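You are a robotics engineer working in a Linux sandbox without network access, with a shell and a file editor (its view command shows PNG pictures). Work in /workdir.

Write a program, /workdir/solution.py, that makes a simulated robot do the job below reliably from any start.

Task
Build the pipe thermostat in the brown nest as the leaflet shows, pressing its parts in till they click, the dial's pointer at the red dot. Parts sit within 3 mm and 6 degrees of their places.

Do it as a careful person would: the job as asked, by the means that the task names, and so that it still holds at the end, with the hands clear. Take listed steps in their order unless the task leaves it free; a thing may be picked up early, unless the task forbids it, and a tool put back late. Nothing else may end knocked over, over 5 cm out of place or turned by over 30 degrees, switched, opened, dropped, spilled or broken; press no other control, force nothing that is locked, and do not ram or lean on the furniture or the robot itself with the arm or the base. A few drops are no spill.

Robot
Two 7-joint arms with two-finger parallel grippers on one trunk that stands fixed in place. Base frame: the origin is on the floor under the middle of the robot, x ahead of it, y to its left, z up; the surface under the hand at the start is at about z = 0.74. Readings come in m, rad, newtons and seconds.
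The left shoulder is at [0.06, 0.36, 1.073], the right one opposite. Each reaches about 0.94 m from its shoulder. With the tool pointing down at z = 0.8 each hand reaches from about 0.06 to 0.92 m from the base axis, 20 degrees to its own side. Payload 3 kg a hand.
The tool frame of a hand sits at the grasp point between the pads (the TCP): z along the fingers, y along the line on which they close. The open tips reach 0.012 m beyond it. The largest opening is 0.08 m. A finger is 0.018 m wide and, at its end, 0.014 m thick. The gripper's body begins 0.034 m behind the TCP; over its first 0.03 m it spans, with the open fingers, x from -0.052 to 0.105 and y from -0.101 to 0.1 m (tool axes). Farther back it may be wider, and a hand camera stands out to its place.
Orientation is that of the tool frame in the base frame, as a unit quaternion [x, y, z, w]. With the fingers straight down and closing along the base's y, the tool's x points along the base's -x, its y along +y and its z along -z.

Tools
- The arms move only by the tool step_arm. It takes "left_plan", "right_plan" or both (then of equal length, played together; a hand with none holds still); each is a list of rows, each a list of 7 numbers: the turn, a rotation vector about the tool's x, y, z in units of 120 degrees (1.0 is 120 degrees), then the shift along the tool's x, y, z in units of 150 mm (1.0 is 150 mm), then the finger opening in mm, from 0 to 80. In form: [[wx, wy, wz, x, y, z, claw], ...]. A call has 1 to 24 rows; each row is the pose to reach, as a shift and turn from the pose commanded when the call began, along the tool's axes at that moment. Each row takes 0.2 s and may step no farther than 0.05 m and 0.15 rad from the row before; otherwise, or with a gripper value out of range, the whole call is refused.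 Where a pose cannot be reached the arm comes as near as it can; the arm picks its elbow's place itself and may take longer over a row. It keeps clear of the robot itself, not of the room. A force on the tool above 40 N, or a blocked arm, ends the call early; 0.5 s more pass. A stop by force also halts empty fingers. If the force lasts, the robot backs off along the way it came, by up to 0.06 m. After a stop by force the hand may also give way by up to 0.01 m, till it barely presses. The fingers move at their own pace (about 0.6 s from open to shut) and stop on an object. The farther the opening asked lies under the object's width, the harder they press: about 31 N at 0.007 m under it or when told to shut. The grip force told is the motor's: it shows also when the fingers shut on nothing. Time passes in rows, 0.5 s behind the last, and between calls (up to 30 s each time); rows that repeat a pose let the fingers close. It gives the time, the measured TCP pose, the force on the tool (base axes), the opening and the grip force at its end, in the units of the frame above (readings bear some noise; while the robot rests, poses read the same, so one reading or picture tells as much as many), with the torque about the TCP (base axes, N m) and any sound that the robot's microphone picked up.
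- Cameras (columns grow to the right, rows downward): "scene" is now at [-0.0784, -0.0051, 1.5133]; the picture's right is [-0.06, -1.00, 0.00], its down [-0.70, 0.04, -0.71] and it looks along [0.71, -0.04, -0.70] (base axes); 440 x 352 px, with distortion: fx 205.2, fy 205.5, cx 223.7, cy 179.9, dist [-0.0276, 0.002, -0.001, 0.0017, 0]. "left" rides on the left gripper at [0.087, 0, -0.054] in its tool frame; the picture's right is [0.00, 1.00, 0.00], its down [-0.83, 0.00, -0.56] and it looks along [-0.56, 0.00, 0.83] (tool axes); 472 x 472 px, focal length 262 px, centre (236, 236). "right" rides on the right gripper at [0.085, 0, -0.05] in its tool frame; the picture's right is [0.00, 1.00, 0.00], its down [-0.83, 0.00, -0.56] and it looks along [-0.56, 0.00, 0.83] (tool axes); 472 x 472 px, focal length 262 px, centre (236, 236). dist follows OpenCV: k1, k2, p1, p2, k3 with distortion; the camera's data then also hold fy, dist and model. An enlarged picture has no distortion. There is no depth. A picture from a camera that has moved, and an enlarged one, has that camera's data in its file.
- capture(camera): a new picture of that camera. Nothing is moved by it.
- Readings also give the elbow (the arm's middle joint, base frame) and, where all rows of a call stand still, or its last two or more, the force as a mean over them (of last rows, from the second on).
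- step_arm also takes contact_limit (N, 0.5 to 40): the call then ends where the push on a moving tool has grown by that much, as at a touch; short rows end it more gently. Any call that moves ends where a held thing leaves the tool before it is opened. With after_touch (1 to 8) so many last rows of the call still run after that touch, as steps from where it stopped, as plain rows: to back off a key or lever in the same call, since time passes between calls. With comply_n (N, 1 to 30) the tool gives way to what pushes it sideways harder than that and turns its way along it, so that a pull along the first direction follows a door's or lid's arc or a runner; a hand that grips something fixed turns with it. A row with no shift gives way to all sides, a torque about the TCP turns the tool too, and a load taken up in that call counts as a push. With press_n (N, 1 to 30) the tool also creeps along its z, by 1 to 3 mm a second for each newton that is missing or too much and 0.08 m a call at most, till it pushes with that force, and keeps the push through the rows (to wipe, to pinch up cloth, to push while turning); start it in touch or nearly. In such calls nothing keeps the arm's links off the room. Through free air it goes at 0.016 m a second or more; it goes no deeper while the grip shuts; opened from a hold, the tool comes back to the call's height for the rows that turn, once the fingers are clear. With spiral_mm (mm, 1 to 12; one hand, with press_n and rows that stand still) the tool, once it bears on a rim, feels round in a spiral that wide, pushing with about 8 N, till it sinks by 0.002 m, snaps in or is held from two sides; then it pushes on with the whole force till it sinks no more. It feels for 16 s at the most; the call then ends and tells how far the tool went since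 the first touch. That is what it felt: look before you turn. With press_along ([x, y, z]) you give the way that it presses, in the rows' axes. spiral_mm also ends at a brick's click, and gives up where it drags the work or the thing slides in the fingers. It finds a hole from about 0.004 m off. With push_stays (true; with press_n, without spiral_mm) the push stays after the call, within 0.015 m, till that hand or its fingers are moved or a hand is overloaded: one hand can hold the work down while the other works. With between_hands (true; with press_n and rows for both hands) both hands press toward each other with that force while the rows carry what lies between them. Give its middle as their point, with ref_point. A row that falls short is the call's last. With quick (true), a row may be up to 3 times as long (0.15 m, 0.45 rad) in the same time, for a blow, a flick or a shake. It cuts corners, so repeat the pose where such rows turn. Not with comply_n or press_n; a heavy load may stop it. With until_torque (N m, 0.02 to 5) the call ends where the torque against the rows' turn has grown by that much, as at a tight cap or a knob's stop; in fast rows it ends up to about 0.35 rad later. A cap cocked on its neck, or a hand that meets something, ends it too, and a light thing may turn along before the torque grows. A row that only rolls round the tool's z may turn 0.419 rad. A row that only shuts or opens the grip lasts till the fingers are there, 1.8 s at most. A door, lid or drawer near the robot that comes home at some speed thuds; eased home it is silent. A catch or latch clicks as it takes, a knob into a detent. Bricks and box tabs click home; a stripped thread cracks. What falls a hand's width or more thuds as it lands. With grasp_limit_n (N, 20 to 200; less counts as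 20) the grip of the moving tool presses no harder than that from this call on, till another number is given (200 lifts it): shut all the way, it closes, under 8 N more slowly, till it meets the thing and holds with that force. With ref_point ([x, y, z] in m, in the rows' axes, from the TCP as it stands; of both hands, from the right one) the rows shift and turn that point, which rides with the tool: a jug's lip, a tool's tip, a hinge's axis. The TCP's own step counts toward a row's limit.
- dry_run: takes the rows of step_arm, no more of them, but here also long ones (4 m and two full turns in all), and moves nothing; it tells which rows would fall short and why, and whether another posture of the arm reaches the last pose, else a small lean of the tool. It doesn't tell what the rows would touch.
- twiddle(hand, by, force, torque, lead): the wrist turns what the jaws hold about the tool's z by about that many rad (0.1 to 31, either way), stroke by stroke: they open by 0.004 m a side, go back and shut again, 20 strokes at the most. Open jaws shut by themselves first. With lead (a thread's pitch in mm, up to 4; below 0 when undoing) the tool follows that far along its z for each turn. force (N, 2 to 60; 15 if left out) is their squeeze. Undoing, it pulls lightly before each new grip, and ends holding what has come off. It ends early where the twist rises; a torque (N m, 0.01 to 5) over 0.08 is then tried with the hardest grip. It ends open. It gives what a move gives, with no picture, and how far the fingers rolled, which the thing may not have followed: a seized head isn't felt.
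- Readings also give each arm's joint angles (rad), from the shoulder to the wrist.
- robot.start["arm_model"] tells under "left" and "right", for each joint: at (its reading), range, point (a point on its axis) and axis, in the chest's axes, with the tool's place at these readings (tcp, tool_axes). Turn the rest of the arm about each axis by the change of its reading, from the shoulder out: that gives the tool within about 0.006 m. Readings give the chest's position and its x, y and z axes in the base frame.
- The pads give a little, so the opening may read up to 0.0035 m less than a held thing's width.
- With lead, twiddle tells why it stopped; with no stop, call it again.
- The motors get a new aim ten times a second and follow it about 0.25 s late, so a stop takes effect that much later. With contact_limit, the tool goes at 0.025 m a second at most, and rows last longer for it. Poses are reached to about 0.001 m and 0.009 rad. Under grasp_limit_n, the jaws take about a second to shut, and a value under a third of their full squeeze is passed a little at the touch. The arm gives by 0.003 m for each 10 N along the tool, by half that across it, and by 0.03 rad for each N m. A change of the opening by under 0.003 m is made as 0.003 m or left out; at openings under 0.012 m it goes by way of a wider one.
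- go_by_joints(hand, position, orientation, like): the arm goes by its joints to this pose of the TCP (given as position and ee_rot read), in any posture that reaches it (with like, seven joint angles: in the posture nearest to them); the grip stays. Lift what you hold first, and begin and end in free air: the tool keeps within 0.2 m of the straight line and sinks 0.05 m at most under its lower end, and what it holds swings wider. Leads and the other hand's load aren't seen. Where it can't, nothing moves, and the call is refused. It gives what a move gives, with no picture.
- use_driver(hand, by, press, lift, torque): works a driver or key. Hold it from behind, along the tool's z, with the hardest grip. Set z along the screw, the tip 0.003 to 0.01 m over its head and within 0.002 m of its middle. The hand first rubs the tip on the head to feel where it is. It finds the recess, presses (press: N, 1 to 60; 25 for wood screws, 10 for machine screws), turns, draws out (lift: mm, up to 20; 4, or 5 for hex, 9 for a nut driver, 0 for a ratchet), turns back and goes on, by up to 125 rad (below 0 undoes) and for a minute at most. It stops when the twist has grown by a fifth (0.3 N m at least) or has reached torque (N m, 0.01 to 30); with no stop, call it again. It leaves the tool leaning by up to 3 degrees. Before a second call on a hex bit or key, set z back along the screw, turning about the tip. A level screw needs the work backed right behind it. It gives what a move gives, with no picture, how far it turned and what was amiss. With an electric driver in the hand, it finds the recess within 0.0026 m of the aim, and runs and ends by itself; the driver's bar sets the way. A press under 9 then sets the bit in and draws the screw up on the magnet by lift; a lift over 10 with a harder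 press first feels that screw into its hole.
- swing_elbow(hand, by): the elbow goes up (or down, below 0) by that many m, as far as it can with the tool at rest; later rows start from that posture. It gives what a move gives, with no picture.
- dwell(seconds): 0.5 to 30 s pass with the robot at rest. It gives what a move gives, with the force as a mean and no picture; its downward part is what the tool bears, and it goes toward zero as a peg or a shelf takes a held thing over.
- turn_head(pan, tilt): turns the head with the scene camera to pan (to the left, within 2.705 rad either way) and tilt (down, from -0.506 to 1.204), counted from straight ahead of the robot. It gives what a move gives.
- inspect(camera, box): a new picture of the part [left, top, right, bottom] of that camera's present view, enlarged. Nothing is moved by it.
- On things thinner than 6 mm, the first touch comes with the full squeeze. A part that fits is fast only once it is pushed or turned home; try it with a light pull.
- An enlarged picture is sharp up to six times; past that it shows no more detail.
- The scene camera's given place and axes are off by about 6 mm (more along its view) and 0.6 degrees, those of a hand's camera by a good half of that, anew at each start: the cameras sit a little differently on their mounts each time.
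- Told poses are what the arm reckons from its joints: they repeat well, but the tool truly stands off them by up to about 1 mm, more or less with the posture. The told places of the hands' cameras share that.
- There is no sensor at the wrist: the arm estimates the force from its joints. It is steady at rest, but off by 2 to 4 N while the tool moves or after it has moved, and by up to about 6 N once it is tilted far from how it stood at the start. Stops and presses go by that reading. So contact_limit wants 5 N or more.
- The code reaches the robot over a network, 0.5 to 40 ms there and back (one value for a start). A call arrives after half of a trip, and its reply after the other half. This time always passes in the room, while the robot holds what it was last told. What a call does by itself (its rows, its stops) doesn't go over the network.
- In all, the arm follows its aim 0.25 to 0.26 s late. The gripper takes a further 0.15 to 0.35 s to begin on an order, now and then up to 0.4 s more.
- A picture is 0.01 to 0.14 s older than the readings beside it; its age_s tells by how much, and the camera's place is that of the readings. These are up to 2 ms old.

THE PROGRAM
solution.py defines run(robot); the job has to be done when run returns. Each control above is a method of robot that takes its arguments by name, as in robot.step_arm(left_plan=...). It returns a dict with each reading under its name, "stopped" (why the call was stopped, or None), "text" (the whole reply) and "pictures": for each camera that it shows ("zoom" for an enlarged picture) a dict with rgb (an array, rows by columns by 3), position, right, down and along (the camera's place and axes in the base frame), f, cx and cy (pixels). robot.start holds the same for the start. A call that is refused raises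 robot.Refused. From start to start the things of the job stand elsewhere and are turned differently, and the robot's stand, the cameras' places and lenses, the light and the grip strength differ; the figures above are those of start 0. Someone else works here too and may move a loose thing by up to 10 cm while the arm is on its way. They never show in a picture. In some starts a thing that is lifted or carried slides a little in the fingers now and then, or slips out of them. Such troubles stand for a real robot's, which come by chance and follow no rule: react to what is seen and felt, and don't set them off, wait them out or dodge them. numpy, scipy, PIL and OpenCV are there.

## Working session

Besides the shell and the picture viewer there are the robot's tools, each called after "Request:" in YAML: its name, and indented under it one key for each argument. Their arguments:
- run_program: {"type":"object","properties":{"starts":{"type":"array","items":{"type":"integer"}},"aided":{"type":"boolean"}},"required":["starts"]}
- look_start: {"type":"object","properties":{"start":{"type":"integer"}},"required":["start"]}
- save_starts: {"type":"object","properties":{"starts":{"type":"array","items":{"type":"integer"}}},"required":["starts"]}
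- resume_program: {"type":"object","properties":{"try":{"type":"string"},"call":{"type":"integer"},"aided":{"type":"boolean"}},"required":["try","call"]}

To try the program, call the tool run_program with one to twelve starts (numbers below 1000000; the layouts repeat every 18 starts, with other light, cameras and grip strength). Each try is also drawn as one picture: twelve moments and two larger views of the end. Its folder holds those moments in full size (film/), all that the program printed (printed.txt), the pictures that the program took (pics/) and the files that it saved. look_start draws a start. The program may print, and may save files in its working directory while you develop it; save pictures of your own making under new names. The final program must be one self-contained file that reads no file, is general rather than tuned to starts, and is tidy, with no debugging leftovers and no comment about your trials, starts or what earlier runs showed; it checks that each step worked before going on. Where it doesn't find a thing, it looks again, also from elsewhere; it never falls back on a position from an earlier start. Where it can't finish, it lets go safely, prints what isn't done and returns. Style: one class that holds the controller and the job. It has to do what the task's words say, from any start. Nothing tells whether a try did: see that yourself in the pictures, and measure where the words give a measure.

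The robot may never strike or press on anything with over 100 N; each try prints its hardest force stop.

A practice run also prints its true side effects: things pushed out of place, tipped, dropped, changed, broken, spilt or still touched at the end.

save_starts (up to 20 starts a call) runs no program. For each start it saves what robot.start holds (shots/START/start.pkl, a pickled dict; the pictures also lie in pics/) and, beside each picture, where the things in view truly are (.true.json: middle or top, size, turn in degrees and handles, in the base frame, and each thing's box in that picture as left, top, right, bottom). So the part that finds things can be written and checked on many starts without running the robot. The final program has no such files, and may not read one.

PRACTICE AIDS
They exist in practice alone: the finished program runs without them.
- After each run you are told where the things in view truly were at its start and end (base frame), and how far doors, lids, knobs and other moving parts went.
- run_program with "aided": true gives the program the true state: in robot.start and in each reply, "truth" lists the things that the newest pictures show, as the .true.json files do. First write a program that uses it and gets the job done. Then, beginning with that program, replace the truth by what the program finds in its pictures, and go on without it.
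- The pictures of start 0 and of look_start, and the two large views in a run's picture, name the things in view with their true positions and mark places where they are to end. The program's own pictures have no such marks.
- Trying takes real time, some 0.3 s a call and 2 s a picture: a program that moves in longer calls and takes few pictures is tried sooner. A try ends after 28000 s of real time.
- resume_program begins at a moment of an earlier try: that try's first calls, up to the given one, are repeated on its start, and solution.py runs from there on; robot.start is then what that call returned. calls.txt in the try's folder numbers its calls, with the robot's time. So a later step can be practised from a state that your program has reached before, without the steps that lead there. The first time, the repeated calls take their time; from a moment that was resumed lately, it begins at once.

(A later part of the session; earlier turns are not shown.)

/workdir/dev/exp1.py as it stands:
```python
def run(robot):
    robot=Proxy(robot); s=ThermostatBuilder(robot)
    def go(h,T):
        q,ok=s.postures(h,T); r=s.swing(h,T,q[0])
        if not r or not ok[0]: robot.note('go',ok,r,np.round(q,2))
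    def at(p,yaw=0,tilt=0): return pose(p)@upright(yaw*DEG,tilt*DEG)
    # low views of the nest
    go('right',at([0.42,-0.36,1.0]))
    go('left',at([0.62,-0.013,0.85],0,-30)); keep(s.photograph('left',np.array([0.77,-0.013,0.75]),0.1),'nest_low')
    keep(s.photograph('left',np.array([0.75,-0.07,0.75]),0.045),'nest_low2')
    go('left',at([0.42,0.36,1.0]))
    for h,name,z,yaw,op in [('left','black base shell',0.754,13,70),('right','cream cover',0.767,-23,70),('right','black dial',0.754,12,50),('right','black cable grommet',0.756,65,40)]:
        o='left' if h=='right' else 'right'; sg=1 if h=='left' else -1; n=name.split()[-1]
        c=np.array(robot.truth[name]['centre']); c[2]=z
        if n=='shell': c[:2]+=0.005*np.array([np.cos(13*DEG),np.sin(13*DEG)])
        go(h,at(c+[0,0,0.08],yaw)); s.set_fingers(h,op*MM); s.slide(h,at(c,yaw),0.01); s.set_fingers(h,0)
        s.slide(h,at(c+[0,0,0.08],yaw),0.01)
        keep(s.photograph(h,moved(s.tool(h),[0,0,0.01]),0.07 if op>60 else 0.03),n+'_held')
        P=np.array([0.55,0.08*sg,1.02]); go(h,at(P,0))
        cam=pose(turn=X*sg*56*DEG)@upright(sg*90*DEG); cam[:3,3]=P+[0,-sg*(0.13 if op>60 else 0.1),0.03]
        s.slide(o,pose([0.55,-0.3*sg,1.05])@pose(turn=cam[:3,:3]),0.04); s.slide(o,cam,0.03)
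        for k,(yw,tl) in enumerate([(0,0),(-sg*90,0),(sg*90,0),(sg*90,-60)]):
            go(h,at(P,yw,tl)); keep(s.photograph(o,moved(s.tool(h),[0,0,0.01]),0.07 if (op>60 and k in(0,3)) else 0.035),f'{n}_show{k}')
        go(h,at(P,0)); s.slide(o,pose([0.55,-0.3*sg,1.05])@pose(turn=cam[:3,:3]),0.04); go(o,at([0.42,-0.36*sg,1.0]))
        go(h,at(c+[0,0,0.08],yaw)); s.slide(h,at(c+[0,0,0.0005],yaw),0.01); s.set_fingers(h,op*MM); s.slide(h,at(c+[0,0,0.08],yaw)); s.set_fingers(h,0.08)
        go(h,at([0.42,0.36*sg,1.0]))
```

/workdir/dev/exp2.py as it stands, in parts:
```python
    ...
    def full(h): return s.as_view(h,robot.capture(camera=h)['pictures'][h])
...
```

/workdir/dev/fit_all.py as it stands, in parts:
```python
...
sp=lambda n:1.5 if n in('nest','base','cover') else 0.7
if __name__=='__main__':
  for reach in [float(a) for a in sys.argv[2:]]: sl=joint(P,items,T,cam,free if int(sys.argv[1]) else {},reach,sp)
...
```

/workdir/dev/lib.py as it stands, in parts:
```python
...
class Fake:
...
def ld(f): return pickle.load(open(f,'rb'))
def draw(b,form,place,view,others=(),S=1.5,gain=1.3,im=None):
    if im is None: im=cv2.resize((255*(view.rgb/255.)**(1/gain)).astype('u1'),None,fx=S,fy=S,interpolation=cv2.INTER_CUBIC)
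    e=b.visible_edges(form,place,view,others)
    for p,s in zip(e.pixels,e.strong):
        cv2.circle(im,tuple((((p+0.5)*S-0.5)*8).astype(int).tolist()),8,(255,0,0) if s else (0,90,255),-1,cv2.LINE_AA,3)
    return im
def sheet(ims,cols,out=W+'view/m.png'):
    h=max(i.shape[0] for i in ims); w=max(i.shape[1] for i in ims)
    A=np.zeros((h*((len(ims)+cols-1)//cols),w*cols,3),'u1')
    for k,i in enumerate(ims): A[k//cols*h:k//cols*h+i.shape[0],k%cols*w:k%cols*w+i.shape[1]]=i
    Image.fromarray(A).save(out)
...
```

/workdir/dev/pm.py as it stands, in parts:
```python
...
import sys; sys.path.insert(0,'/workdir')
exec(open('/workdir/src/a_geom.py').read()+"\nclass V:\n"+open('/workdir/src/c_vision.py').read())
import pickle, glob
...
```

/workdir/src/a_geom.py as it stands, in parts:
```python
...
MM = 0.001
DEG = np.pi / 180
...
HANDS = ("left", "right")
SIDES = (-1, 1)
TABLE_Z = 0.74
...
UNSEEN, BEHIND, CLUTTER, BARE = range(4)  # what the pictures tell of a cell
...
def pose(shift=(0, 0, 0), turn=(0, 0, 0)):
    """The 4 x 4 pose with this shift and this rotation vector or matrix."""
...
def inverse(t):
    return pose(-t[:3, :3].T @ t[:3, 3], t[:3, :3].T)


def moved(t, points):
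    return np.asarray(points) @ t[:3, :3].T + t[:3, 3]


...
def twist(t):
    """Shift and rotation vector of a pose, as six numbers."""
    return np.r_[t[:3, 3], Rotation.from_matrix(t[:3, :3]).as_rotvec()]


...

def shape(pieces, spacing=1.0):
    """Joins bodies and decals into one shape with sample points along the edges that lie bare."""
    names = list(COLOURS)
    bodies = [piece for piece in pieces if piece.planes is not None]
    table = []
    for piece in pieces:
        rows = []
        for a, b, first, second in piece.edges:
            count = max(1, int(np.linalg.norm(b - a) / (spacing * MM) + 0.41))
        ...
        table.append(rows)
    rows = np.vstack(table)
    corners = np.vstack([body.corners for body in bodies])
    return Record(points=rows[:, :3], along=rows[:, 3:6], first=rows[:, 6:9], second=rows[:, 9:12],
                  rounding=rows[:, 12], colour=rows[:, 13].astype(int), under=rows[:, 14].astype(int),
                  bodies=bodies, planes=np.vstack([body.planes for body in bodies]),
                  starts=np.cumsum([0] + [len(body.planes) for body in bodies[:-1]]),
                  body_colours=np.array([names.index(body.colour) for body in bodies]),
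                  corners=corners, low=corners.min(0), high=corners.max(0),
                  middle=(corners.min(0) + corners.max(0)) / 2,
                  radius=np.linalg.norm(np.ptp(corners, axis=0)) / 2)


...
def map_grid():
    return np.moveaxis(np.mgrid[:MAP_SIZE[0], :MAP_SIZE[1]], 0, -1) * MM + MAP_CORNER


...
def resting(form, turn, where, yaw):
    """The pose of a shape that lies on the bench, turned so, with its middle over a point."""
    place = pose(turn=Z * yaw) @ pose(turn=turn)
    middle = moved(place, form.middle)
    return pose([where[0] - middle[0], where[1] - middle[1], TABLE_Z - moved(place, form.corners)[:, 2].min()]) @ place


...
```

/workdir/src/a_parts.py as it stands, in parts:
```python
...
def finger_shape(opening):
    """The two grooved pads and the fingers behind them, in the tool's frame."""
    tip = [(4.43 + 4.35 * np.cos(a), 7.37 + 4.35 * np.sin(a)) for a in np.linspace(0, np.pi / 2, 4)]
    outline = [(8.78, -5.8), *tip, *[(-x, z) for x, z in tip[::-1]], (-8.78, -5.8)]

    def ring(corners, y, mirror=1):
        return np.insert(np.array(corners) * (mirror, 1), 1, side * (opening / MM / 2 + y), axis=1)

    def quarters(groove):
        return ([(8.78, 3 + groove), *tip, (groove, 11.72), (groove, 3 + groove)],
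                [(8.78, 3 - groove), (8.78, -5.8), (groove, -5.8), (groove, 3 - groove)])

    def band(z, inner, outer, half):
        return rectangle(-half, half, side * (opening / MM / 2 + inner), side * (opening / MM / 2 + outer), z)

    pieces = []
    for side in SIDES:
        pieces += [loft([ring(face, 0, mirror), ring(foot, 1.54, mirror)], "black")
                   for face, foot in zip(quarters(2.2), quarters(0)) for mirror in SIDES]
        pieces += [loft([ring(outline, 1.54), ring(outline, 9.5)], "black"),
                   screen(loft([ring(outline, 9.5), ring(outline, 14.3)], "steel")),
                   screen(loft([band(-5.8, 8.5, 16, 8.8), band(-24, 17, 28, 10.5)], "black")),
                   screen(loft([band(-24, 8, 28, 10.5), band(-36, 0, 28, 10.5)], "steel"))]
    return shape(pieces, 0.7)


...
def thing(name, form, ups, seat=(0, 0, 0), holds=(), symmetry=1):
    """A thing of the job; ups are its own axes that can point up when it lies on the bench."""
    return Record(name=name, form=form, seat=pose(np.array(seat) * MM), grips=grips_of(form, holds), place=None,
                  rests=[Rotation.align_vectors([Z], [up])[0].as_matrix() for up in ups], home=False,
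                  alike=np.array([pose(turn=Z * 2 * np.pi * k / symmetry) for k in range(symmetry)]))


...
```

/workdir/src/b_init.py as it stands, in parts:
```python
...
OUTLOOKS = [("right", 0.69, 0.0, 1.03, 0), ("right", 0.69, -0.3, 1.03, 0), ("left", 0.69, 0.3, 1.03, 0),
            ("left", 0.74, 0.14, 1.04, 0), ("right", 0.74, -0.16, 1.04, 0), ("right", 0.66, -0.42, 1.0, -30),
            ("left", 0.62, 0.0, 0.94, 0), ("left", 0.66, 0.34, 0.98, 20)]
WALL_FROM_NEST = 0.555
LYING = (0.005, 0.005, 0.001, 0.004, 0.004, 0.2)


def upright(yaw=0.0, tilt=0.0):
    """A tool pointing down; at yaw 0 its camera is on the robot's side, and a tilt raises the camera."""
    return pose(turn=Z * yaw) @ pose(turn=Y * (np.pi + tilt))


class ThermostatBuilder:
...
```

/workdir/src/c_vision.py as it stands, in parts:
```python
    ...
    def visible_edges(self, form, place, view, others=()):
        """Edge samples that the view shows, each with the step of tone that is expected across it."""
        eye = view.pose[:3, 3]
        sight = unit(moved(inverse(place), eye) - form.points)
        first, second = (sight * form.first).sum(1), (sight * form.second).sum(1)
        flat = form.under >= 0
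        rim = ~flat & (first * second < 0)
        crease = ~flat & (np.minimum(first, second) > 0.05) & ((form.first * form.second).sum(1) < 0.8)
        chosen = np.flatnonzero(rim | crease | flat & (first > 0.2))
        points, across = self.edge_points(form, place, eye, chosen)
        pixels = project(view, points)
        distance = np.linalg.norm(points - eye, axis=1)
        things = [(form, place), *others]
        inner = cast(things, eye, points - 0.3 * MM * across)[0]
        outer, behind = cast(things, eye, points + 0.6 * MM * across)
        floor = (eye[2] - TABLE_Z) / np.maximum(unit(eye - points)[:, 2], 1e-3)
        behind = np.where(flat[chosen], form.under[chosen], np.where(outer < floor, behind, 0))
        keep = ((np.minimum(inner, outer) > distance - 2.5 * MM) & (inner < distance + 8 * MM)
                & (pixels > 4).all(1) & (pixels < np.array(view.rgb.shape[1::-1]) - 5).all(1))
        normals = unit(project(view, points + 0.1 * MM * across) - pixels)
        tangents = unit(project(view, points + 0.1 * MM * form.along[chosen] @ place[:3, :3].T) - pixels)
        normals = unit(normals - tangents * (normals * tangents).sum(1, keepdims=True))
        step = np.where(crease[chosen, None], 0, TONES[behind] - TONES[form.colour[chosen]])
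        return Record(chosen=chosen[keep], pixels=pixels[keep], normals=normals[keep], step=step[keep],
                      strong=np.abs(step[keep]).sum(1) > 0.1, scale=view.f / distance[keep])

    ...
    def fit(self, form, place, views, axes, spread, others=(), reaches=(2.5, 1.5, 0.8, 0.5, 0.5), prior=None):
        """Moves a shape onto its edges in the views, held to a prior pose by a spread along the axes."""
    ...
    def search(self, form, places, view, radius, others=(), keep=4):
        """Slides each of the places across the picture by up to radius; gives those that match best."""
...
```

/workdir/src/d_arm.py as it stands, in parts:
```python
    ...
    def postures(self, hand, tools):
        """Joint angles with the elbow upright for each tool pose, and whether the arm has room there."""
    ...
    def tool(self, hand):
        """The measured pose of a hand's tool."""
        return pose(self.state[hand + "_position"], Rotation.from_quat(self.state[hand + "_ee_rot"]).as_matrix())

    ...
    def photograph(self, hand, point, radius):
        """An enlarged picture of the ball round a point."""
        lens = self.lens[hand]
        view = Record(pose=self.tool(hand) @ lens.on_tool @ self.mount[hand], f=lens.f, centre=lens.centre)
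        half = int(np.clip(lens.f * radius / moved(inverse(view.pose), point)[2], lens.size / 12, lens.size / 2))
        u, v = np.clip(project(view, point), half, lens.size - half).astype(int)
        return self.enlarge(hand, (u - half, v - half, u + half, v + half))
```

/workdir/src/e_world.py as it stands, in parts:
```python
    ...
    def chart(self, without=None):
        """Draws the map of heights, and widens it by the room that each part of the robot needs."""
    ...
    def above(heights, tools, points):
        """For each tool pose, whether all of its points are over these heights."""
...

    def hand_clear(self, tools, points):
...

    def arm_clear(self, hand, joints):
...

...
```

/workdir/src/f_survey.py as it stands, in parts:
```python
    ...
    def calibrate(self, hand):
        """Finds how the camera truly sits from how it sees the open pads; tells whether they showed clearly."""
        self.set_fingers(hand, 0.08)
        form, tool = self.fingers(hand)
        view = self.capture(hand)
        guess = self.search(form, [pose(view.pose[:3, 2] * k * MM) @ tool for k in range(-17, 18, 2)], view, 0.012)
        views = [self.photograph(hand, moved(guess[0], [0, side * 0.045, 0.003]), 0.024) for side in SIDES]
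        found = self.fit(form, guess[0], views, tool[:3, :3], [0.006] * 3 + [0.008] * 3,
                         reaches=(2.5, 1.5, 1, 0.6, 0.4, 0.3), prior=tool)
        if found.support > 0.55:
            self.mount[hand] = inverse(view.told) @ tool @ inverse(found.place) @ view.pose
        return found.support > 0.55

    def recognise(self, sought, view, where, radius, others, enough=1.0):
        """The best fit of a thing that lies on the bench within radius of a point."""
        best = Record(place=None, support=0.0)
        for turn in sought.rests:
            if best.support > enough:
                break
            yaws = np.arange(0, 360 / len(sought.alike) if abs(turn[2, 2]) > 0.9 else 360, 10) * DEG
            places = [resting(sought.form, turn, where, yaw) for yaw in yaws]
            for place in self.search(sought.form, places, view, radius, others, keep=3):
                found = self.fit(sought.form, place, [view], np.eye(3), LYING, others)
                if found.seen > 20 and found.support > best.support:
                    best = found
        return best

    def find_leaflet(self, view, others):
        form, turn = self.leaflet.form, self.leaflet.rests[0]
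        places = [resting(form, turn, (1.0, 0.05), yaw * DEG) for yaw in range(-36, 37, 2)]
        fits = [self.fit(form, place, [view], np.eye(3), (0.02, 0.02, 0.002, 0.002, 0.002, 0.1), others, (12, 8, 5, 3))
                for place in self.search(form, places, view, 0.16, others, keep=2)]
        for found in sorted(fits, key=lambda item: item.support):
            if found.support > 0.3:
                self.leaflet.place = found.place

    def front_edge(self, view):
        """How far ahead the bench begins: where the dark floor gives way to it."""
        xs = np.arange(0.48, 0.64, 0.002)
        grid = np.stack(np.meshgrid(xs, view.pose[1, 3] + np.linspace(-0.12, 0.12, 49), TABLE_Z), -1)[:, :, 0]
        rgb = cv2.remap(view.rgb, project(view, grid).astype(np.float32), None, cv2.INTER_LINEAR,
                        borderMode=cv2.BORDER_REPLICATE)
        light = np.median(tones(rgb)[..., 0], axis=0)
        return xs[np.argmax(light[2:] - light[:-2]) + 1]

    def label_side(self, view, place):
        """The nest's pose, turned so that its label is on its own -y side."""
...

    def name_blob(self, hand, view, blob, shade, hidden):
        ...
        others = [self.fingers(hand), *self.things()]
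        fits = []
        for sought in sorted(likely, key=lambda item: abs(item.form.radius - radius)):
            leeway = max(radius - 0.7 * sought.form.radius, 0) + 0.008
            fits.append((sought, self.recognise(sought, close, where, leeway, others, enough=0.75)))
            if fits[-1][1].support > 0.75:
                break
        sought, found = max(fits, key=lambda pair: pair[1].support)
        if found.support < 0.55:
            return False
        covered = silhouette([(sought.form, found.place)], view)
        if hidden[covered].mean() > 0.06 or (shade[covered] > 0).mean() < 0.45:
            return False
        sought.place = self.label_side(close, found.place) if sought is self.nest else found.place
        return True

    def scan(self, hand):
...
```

```bash
cd /workdir/dev && cat > /tmp/t.py <<'E'
import sys; sys.path.insert(0,'/workdir/dev')
from lib import *
A=[];B=[];C=[]
for k in range(18,36):
    d=glob.glob(W+f'runs/01[34]_start{k}')[0]
    vs=[ld(f) for f in glob.glob(d+'/cap*.pkl')]
    rows={'left':[],'right':[]}
    for v in vs:
        for hand,x,y,z,yaw in OUTLOOKS:
            cmd=pose([x,y,z])@upright(yaw*DEG,5*DEG)
            if np.allclose(cmd,v.tool,atol=0.006):
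                rows[hand].append([twist(inverse(cmd)@v.tool),twist(inverse(cmd)@v.told),twist(inverse(v.tool)@v.told)])
                if k in(19,30): print(k,hand,(x,y),'tool-cmd',np.round(rows[hand][-1][0]*1000,2),'cam-cmd',np.round(rows[hand][-1][1]*1000,2))
    for r in rows.values():
        if len(r)>1:
            r=np.array(r)*1000; e=(r-r.mean(0))*np.sqrt(len(r)/(len(r)-1)); A+=list(e[:,0]);B+=list(e[:,1]);C+=list(e[:,2])
for n,a in (('tool-cmd',A),('cam-cmd',B),('cam-tool',C)): print(n,np.round(np.std(a,0),2))
E
python /tmp/t.py
```

```text
19 left (0.69, 0.3) tool-cmd [-0.23 -0.2   0.28 -0.17 -1.23  4.  ] cam-cmd [  86.75    0.3   -53.04 -469.69 -468.43 1522.4 ]
19 right (0.69, 0.0) tool-cmd [-0.11 -0.2  -1.01 -3.91 -1.23 -2.17] cam-cmd [  87.48   -1.    -54.48 -471.85 -465.45 1519.43]
30 right (0.69, 0.0) tool-cmd [ 0.59  0.3   0.15 -0.09  0.76  2.  ] cam-cmd [  88.08    0.7   -53.33 -469.57 -468.75 1520.75]
30 right (0.74, -0.16) tool-cmd [ 0.12 -0.2  -0.19  0.09 -1.23 -2.  ] cam-cmd [  87.5     0.    -53.58 -469.83 -469.28 1518.08]
30 left (0.69, 0.3) tool-cmd [ 0.23  0.1  -0.38  2.09 -3.23 -1.91] cam-cmd [  86.71    0.3   -53.65 -470.34 -470.53 1516.37]
30 right (0.69, -0.3) tool-cmd [-0.06  0.9  -0.41 -2.09 -1.23  1.91] cam-cmd [  87.52    1.5   -53.78 -470.37 -467.97 1520.87]
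30 right (0.66, -0.42) tool-cmd [ 0.56 -0.88 -0.35 -2.89  2.55  0.7 ] cam-cmd [  87.89   -1.08  -53.84 -468.99 -462.66 1521.15]
30 left (0.62, 0.0) tool-cmd [-0.23 -0.2   0.38 -3.91 -1.23 -2.17] cam-cmd [  86.33   -0.1   -52.78 -473.32 -466.88 1518.33]
30 left (0.74, 0.14) tool-cmd [-0.19  1.   -0.12  0.09 -3.23 -2.  ] cam-cmd [  86.74    0.9   -52.94 -470.57 -470.33 1516.62]
tool-cmd [0.36 0.57 0.41 1.56 1.45 2.38]
cam-cmd [0.36 0.71 0.36 1.6  1.76 1.91]
cam-tool [0.15 0.19 0.14 0.72 0.92 0.67]
```

```bash
cd /workdir && python - <<'E'
def sub(f,a,b):
    t=open(f).read(); assert t.count(a)==1,(f,a,t.count(a)); open(f,'w').write(t.replace(a,b))
sub('src/a_geom.py','def shape(pieces, spacing=1.0):','def shape(pieces, spacing, backdrop="table"):')
sub('src/a_geom.py','''                  corners=corners, low=''','''                  backdrop=names.index(backdrop), corners=corners, low=''')
sub('src/c_vision.py','np.where(outer < floor, behind, 0))','np.where(outer < floor, behind, form.backdrop))')
sub('src/a_parts.py','''    return shape(pieces, 0.7)
''','''    return shape(pieces, 0.7, backdrop="steel")
''')
t=open('src/f_survey.py').read()
a=t.index('        guess = self.search(form, [pose(view.pose'); b=t.index('    def recognise')
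t=t[:a]+'''        guesses = [self.search(form, [pose(view.pose[:3, 2] * (depth + k) * MM) @ tool for k in (-2, 0, 2)], view, 0.014)[0]
                   for depth in range(-18, 19, 6)]
        views = [self.photograph(hand, moved(tool, [0, side * 0.045, 0.003]), 0.03) for side in SIDES]
        found = max((self.fit(form, guess, views, tool[:3, :3], [0.006] * 3 + [0.008] * 3, prior=tool,
                              reaches=(2.5, 2.5, 1.5, 1.5, 1, 1, 0.6, 0.4, 0.3)) for guess in guesses),
                    key=lambda item: item.support)
        if found.support > 0.7:
            self.mount[hand] = inverse(view.told) @ tool @ inverse(found.place) @ view.pose
        return found.support > 0.7

'''+t[b:]
a=t.index('    def find_leaflet'); b=t.index('    def front_edge')
t=t[:a]+'''    def find_leaflet(self, view, others):
        form, turn = self.leaflet.form, self.leaflet.rests[0]
        spread = (0.05, 0.05, 0.002, 0.002, 0.002, 0.1)
        places = [resting(form, turn, (1.0, 0.05), yaw * DEG) for yaw in range(-36, 37, 2)]
        fits = [self.fit(form, place @ pose(Y * aside), [view], np.eye(3), spread, others, (16, 12, 8, 5, 3))
                for place in self.search(form, places, view, 0.16, others, keep=2) for aside in np.arange(-3, 4) * 0.02]
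        for found in fits:
            if found.support > max(0.3, self.leaflet.support):
                self.leaflet.place, self.leaflet.support = found.place, found.support

'''+t[b:]
open('src/f_survey.py','w').write(t)
sub('src/a_parts.py','home=False,','home=False, support=0.0,')
E
cat > dev/t_leaf.py <<'E'
from lib import *
ims=[]
for k in range(18,36):
    d=glob.glob(W+f'runs/01[34]_start{k}')[0]; w=ld(d+'/world.pkl'); b=ThermostatBuilder(Fake(w[3]))
    caps=sorted(glob.glob(d+'/cap*.pkl'),key=lambda f:int(f.split('cap')[-1][:-4]))[2:5]
    line=f'{k}'; tr=w[4].get('leaflet')
    for i,f in enumerate(caps):
        v=ld(f); b.leaflet.place=None; b.leaflet.support=0; t=time.time(); F=[(finger_shape(.014),v.tool)]
        b.find_leaflet(v,F); p=b.leaflet.place
        if p is None: line+='   None'; continue
        line+='   s%.2f %s %.1f'%(b.leaflet.support,np.round(moved(inverse(pose(p[:3,3],Z*np.arctan2(-p[0,1],p[1,1]))),tr['centre'])[:2]*1000) if tr else np.round(p[:2,3],3),np.degrees(np.arctan2(-p[0,1],p[1,1]))-(tr['yaw']+90 if tr else 0))
        if i==0: ims.append(draw(b,b.leaflet.form,p,v,F,S=1)[230:])
    print(line,'%.1fs'%(time.time()-t))
sheet(ims,4)
E
cd dev && python t_leaf.py
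```

```text
18   s0.99 [97. -0.] -0.2   s0.74 [96.  3.] 0.3   s1.00 [90. 24.] 0.9 0.4s
19   s0.98 [96. -1.] 0.8   s0.94 [96.  0.] 0.5   s1.00 [93.  3.] -0.2 0.5s
20   s0.97 [97.  2.] 0.8   s0.92 [97. 30.] 0.2   s1.00 [94.  4.] -0.3 0.4s
21   s1.00 [95.  1.] -0.1   s0.89 [94. 12.] -0.3   s0.78 [96. 18.] -0.1 0.4s
22   s1.00 [95. -1.] -0.6   s1.00 [96. -0.] 0.1   s0.99 [94.  3.] -0.4 0.5s
23   s1.00 [94.  1.] 0.5   s0.73 [90. -1.] -0.0   s1.00 [ 94. 113.] 0.3 0.4s
24   s1.00 [95.  1.] -0.0   s0.73 [97.  4.] -0.2   s1.00 [95. 65.] -0.2 0.5s
25   s0.95 [96. -0.] -0.2   s0.77 [97. 42.] -0.3   s1.00 [95. 28.] -0.3 0.4s
26   s0.95 [96. -2.] 1.0   s1.00 [ 96. -13.] 0.5   s1.00 [94.  4.] -0.1 0.5s
27   s1.00 [96.  0.] 0.2   s0.78 [98. -1.] 0.1   s1.00 [99.  1.] -0.1 0.5s
28   s0.95 [96.  1.] 0.2   s1.00 [ 97. -29.] 0.4   s0.99 [95.  4.] 0.1 0.4s
29   s0.98 [94. -1.] 0.1   s1.00 [ 91. -32.] 0.4   s1.00 [94.  1.] 0.1 0.4s
30   s0.96 [95. -2.] -0.6   s1.00 [96. -1.] 0.0   s0.98 [93.  3.] -0.3 0.5s
31   s1.00 [97.  2.] -0.1   s0.88 [96.  6.] 0.3   s1.00 [100.  61.] -0.2 0.4s
32   s1.00 [90. -4.] -0.4   s1.00 [ 87. -83.] -0.2   s1.00 [96.  3.] 0.1 0.4s
33   s0.99 [96. -3.] 0.2   s0.70 [92. -3.] -0.1   s1.00 [89. 61.] 0.5 0.4s
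34   s0.99 [ 1.007 -0.03 ] 20.3   s1.00 [0.996 0.009] 19.9   s0.96 [ 1.016 -0.033] 20.2 0.4s
35   s0.99 [94. -2.] -0.4   s1.00 [ 96. -59.] -0.4   s0.97 [92.  4.] -0.2 0.5s
```

View /workdir/view/m.png

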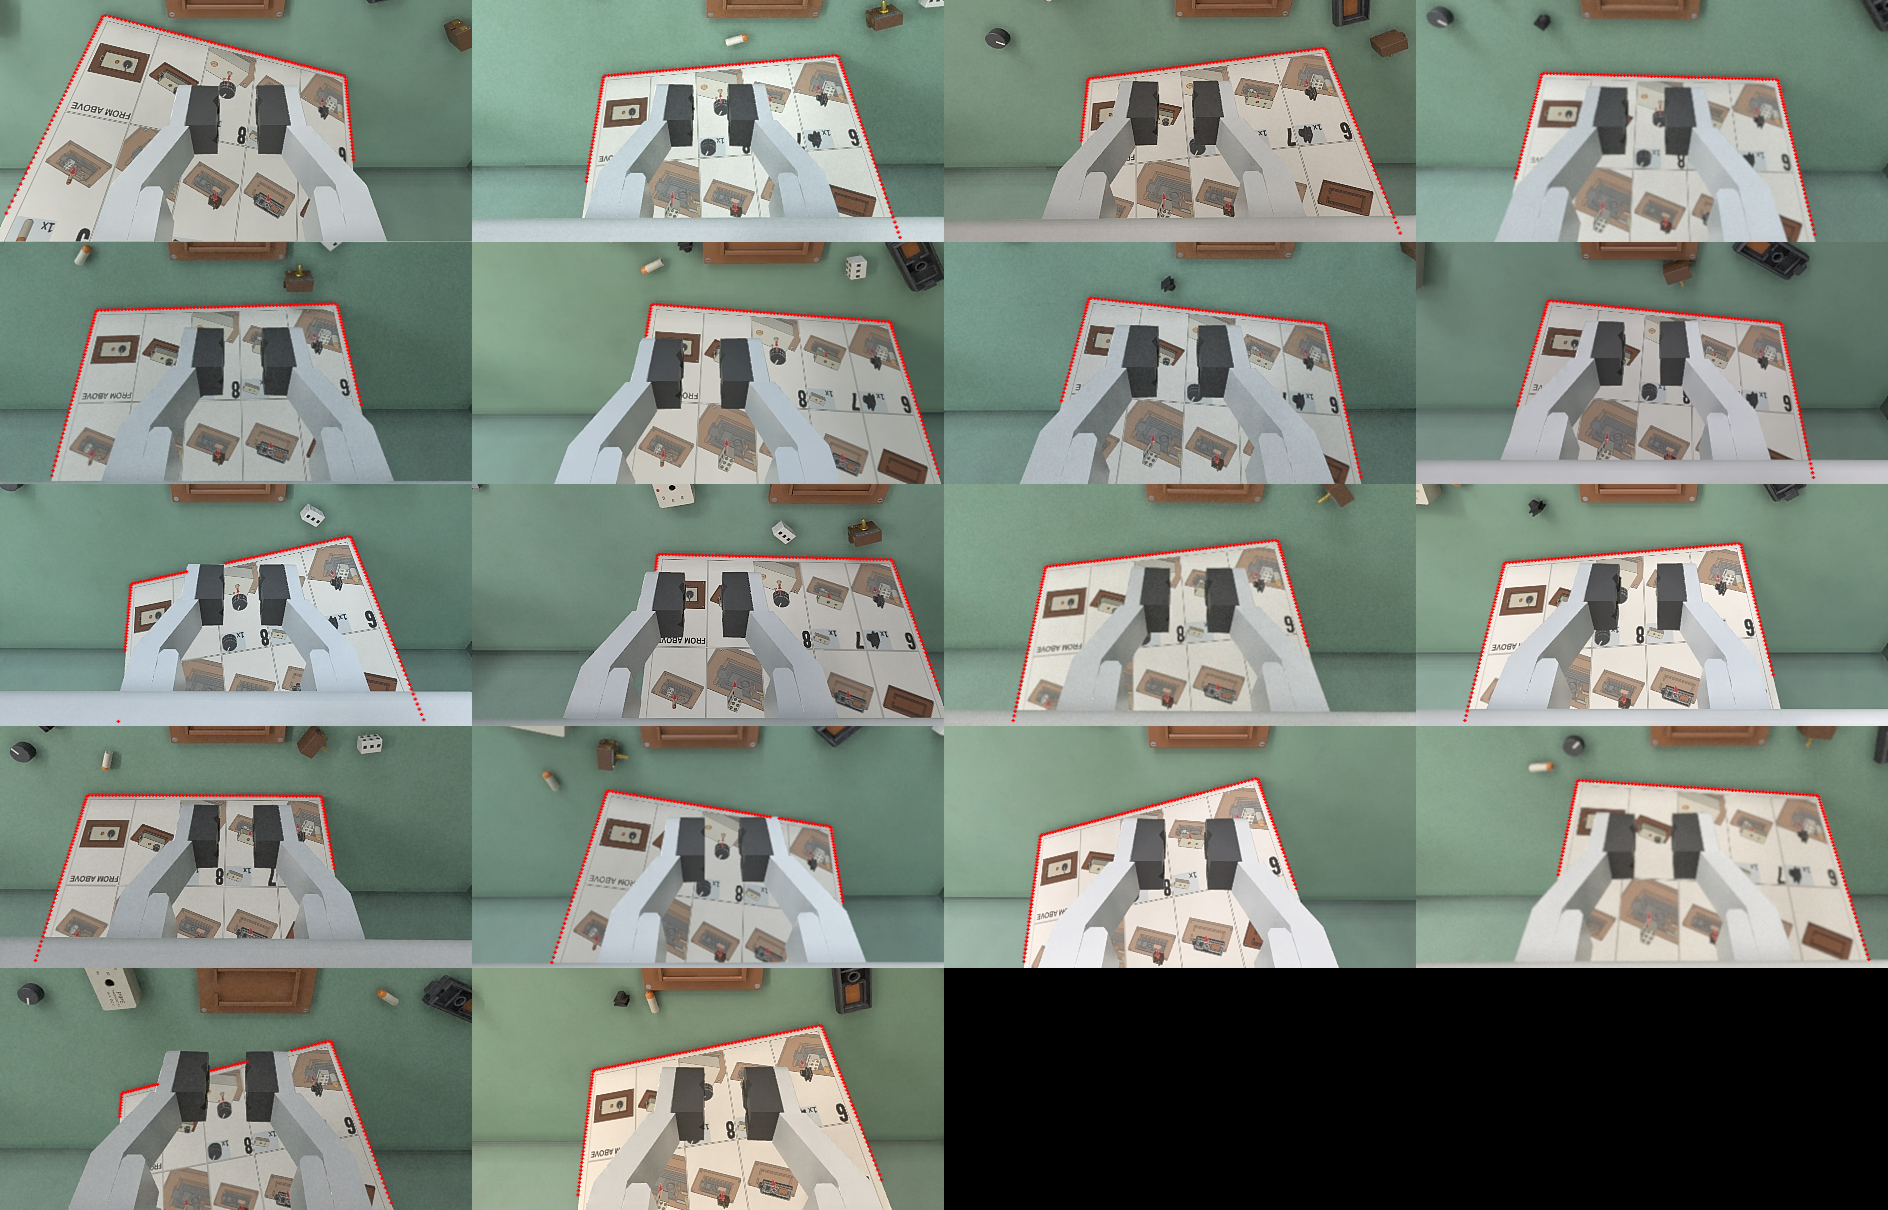

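```bash
cd /workdir && python - <<'E'
def sub(f,a,b):
    t=open(f).read(); assert t.count(a)==1,(f,a,t.count(a)); open(f,'w').write(t.replace(a,b))
sub('src/f_survey.py','''        for found in fits:
            if found.support > max(0.3, self.leaflet.support):
                self.leaflet.place, self.leaflet.support = found.place, found.support
''','''        found = max(fits, key=lambda item: item.support ** 2 * item.seen, default=None)
        if found and found.support > 0.5:
            self.leaflet.place = found.place
''')
sub('src/f_survey.py','''            if sought.place is None and (shade[blob] == own).sum() * cell > 0.3 * size[0] * size[1] \\
                    and 0.55 * sought.form.radius < radius < sought.form.radius + 0.06:
                likely.append(sought)
        if not likely:
''','''            if (sought.place is None or sought.support < 0.8) and (shade[blob] == own).sum() * cell > 0.3 * size[0] * size[1] \\
                    and 0.55 * sought.form.radius < radius < sought.form.radius + 0.06:
                likely.append(sought)
        if not likely or where[0] > FARTHEST:
''')
sub('src/f_survey.py','''        if found.support < 0.55:
            return False
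''','''        if found.support < (0.55 if sought.place is None else sought.support + 0.05):
            return False
''')
sub('src/f_survey.py','''        sought.place = self.label_side(close, found.place) if sought is self.nest else found.place
''','''        sought.place = self.label_side(close, found.place) if sought is self.nest else found.place
        sought.support = found.support
''')
sub('src/b_init.py','WALL_FROM_NEST = 0.555\n','WALL_FROM_NEST = 0.555\nFARTHEST = 0.97  # no hand reaches a part farther ahead\nHOVER = 0.05\n')
E
cat > src/g_plan.py <<'E'
    # ----------------------------------------------------------------------------- planning

    def seat(self, part):
        base = self.parts[0]
        return (base.place @ inverse(base.seat) if base.home else self.nest.place) @ part.seat

    def efforts(self, tools, points, care):
        """For each hand, what it costs to work at each tool pose; infinite where it can't."""
        costs = np.full((len(HANDS), len(tools)), np.inf)
        tilt = np.arctan2(tools[:, 2, 0], -tools[:, 2, 2])
        chosen = np.flatnonzero((np.abs(tools[:, 2, 1]) < 0.1) & (tilt > -40 * DEG) & (tilt < 62 * DEG))
        chosen = chosen[self.hand_clear(tools[chosen], points)]
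        if not len(chosen):
            return costs
        cramped = ~self.above(self.heights.coarse, tools[chosen], np.vstack([points.fine, points.coarse - Z * -0.002]))
        rounded = np.round(tools[chosen] / [0.02, 0.02, 0.02, 0.012])
        _, first, back = np.unique(rounded, axis=0, return_index=True, return_inverse=True)
        for k, hand in enumerate(HANDS):
            joints, reachable = self.postures(hand, tools[chosen[first]])
            strain = 2 * np.maximum(1 - joints[:, 3], 0) ** 2 + np.maximum(0.5 - joints[:, 5], 0)
            strain[~(reachable & self.arm_clear(hand, joints))] = np.inf
            costs[k, chosen] = strain[back] + care[chosen] * tilt[chosen] ** 2 + 0.1 * cramped
        return costs

    def free_spots(self, part):
        """Bare places on the bench with room round them."""
        empty = (self.heights.plain < TABLE_Z + MM).astype(np.uint8)
        room = cv2.distanceTransform(empty, cv2.DIST_L2, 5) * MM
        bare = cv2.distanceTransform(empty & (self.ground == BARE), cv2.DIST_L2, 5) * MM
        grid = map_grid()
        merit = np.where(bare > part.form.radius + 0.025, np.minimum(room, 0.12), -np.inf)
        best = [(merit - 0.4 * np.linalg.norm(grid - (self.front + 0.08, y), axis=-1)).argmax() for y in (-0.2, 0, 0.2)]
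        return [grid.reshape(-1, 2)[k] for k in set(best) if np.isfinite(merit.flat[k])]

    def grip_costs(self, part, places, cares):
        """Costs by place, hand and grip; a part's symmetry is used where that is cheaper."""
        costs = []
        for group in part.grips:
            tools = np.array(places)[:, None, None] @ part.alike[:, None] @ group.poses
            care = np.broadcast_to(np.reshape(cares, (-1, 1, 1)), tools.shape[:3])
            costs.append(self.efforts(tools.reshape(-1, 4, 4), group.points, care.ravel()).reshape(-1, *care.shape)
                         + group.costs / 2)
        return np.concatenate(costs, -1).transpose(1, 2, 0, 3)

    def plan(self, part):
        """The hand and grip that begin the cheapest way to the seat, which may lead over the bench."""
        self.chart(without=part)
        places = [self.seat(part)]
        source, costs = self.grip_costs(part, [part.place, *places], [0.3, 3.0])
        costs = costs.min(0)[None]
        if (source.min(0) + costs[0]).min() > 1:
            places += [resting(part.form, turn, spot, yaw * DEG) for spot in self.free_spots(part) for turn in part.rests
                       for yaw in range(0, 360 // len(part.alike) if abs(turn[2, 2]) > 0.9 else 360, 30)]
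            costs = np.vstack([costs, self.grip_costs(part, places[1:], [0.3] * len(places[1:])).min(1)])
        remaining = np.r_[0, np.full(len(places) - 1, np.inf)]
        for _ in range(3):
            onward = (costs + remaining[:, None, None]).min(0)
            remaining[1:] = 1 + (costs[1:] + onward).min((1, 2))
        total = source + (costs + remaining[:, None, None]).min(0)
        if not np.isfinite(total.min()):
            return None
        alike, hand, index = np.unravel_index(total.argmin(), total.shape)
        group, grip = [(group, grip) for group in part.grips for grip in group.poses][index]
        ends = np.argsort(costs[:, hand, index] + remaining)
        return Record(hand=HANDS[hand], width=group.width, points=group.points, grip=part.alike[alike] @ grip,
                      cost=total.min(), ends=[Record(place=places[k], seat=k == 0, remaining=remaining[k]) for k in ends
                                              if np.isfinite(costs[k, hand, index] + remaining[k])])
E
cat > dev/t_plan.py <<'E'
from lib import *
def world(k):
    d=glob.glob(W+f'runs/01[34]_start{k}')[0]; w=ld(d+'/world.pkl'); b=ThermostatBuilder(Fake(w[3]))
    for p,pl in zip((b.nest,b.leaflet,*b.parts),w[0]): p.place=pl
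    b.ground,b.front=w[1],w[2]; b.state=w[5]
    if k==34:
        for i,n in ((2,'white terminal block'),(4,'black cable grommet')):
            p=b.parts[i]; t=w[4][n]; p.place=resting(p.form,p.rests[0],t['centre'],t['yaw']*DEG)
        b.ground[(b.ground==CLUTTER)&(map_grid()[...,1]>-0.4)]=BARE
    return b
def desc(t): return '%d/%d'%(np.degrees(np.arctan2(t[2,0],-t[2,2])).round(),np.degrees(np.arctan2(-t[0,1],t[1,1])).round())
if __name__=='__main__':
  for k in map(int,sys.argv[1:]):
    b=world(k); line=f'{k}:'; t0=time.time()
    for p in b.parts:
        line+='\n   '+p.name[:5]
        for step in range(5):
            t=time.time(); m=b.plan(p)
            if m is None: line+=' NO PLAN'; break
            e=m.ends[0]; hand=HANDS.index(m.hand)
            al=p.alike if step or True else None
            src=p.place@m.grip
            opts=np.array([e.place@a@m.grip for a in p.alike]); c=b.efforts(opts,m.points,np.ones(len(opts)))[hand]; dst=opts[c.argmin()]
            line+=' [%s w%.0f %s -> %s %s c%.2f %.0fs]'%(m.hand[0],m.width*1000,desc(src),desc(dst),'seat' if e.seat else np.round(e.place[:2,3],2),m.cost,time.time()-t)
            p.place=dst@inverse(m.grip)
            if e.seat: break
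        p.place=b.seat(p); p.home=True
    print(line,flush=True)
E
cd dev && python t_plan.py 18 19 34
```

```text
18:
   base  [l w45 10/13 -> 10/90 seat c0.18 0s]
   switc [l w40 -35/-55 -> 55/90 [0.62 0.15] c2.05 2s] [l w40 0/90 -> 0/0 seat c0.38 0s]
   termi [r w30 -35/65 -> 55/150 [0.62 0.15] c2.42 4s] [r w18 0/-120 -> 0/0 seat c0.40 0s]
   pilot [l w12 -30/-158 -> 60/-165 [ 0.59 -0.08] c1.93 5s] [r w12 0/-135 -> 0/90 seat c0.18 1s]
   gromm [r w20 0/65 -> 0/-90 seat c0.34 0s]
   cover [r w52 0/157 -> 0/90 seat c0.16 0s]
   dial [r w31 -10/147 -> -10/45 seat c0.28 0s]
19:
   base  [l w45 0/-80 -> 0/90 seat c0.02 0s]
   switc [l w40 -35/18 -> 55/60 [0.6  0.16] c2.31 2s] [l w40 0/-120 -> 0/-180 seat c0.37 0s]
   termi [l w22 10/-84 -> 10/30 [0.59 0.18] c3.46 4s] [l w30 -35/120 -> 55/30 [0.6  0.17] c2.32 4s] [l w18 0/-60 -> 0/0 seat c0.47 0s]
   pilot NO PLAN
   gromm [r w20 -10/100 -> -10/90 seat c0.57 0s]
   cover [l w52 0/1 -> 0/90 seat c0.12 0s]
   dial [r w31 -20/177 -> -20/30 seat c1.00 0s]
34:
   base  [l w45 0/-113 -> 0/180 [0.69 0.47] c2.44 0s] [l w45 -30/180 -> -30/-90 seat c1.31 0s]
   switc [l w22 0/52 -> 0/0 [0.65 0.1 ] c3.17 2s] [r w40 -35/90 -> 55/150 [0.65 0.08] c2.17 2s] [l w40 10/-30 -> 10/180 seat c0.48 0s]
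   termi NO PLAN
   pilot [l w12 -30/58 -> 60/45 [0.64 0.09] c2.36 5s] [l w12 10/45 -> 10/150 seat c0.71 1s]
   gromm [l w20 0/40 -> 0/-90 [0.65 0.  ] c3.05 2s] [r w20 -35/90 -> -35/90 seat c1.93 2s]
   cover [r w52 0/-173 -> 0/-60 [ 0.68 -0.28] c4.40 1s] [r w52 45/120 -> 45/-150 [0.68 0.28] c3.34 1s] [l w52 -30/-150 -> -30/-90 seat c1.33 1s]
   dial [r w31 -30/43 -> -30/60 seat c1.23 3s]
```

```bash
cd /workdir/dev && cat > /tmp/t.py <<'E'
import sys; sys.path.insert(0,'/workdir/dev')
from t_plan import *
def why(b,p,place):
    b.chart(without=p)
    for g in p.grips:
        tools=(place@p.alike[:,None]@g.poses).reshape(-1,4,4); costs=np.tile(g.costs,len(p.alike))
        tilt=np.arctan2(tools[:,2,0],-tools[:,2,2]); ok=(np.abs(tools[:,2,1])<.1)&(tilt>-40*DEG)&(tilt<62*DEG)
        seen={}
        for t,c in zip(tools[ok],costs[ok]):
            f=b.above(b.heights.fine,t[None],g.points.fine)[0]; co=b.above(b.heights.coarse,t[None],g.points.coarse)[0]
            r=''
            for h in HANDS:
                j,re=b.postures(h,t); r+=(h[0] if b.arm_clear(h,j)[0] else 'a') if re[0] else '-'
            seen.setdefault(desc(t),[]).append('%.0f%s%s'%(c/.03,'' if f else 'f','' if co else 'c')+':'+r)
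        for k,v in seen.items():
            if any(not x.endswith('--') for x in v): print('  w',g.width,k,sorted(set(v)))
b=world(34)
for p in b.parts[:2]: p.place=b.seat(p); p.home=True
why(b,b.parts[2],b.seat(b.parts[2]))
print(19); b=world(19); why(b,b.parts[3],b.parts[3].place)
E
python /tmp/t.py
```

```text
  w 0.018000000000000002 -20/0 ['10f:lr', '12f:lr', '2f:lr', '4f:lr', '6f:lr', '8f:lr']
  w 0.018000000000000002 20/180 ['10f:lr', '12f:lr', '2f:lr', '4f:lr', '6f:lr', '8f:lr']
  w 0.018000000000000002 -30/0 ['10f:lr', '12f:lr', '2f:aa', '4f:lr', '6f:lr', '8f:lr']
  w 0.018000000000000002 30/180 ['10f:lr', '12f:lr', '2f:aa', '4f:lr', '6f:lr', '8f:lr']
  w 0.018000000000000002 -35/0 ['10f:lr', '12f:lr', '2fc:lr', '4fc:lr', '6fc:lr', '8fc:lr']
  w 0.018000000000000002 35/180 ['10f:lr', '12f:lr', '2f:lr', '4f:lr', '6f:lr', '8f:lr']
  w 0.018000000000000002 45/180 ['10f:lr', '12f:lr', '2f:lr', '4f:lr', '6f:lr', '8f:lr']
19
  w 0.012 60/110 ['10c:a-', '12c:a-', '2fc:--', '4fc:a-', '6fc:a-', '8fc:a-']
  w 0.012 55/110 ['10c:a-', '12c:a-', '2fc:--', '4fc:a-', '6fc:a-', '8fc:a-']
  w 0.012 45/110 ['10c:l-', '12c:l-', '2fc:--', '4fc:--', '6fc:--', '8c:l-']
  w 0.0366 60/-160 ['4fc:a-', '5fc:a-', '6fc:a-', '7fc:a-']
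  w 0.0366 55/-160 ['4fc:a-', '5fc:a-', '6fc:a-', '7fc:a-']
  w 0.0366 45/-160 ['4fc:a-', '5fc:a-', '6fc:a-', '7fc:a-']
  w 0.0366 35/-160 ['4f:--', '5f:l-', '6:l-', '7:l-']
  w 0.0366 -35/20 ['4fc:--', '5fc:l-', '6c:l-', '7c:l-']
  w 0.0366 40/-160 ['4fc:a-', '5fc:a-', '6fc:a-', '7c:l-']
  w 0.0366 -40/20 ['4fc:a-', '5fc:a-', '6fc:l-', '7c:l-']
  w 0.0366 50/-160 ['4fc:a-', '5fc:a-', '6fc:a-', '7fc:a-']
```

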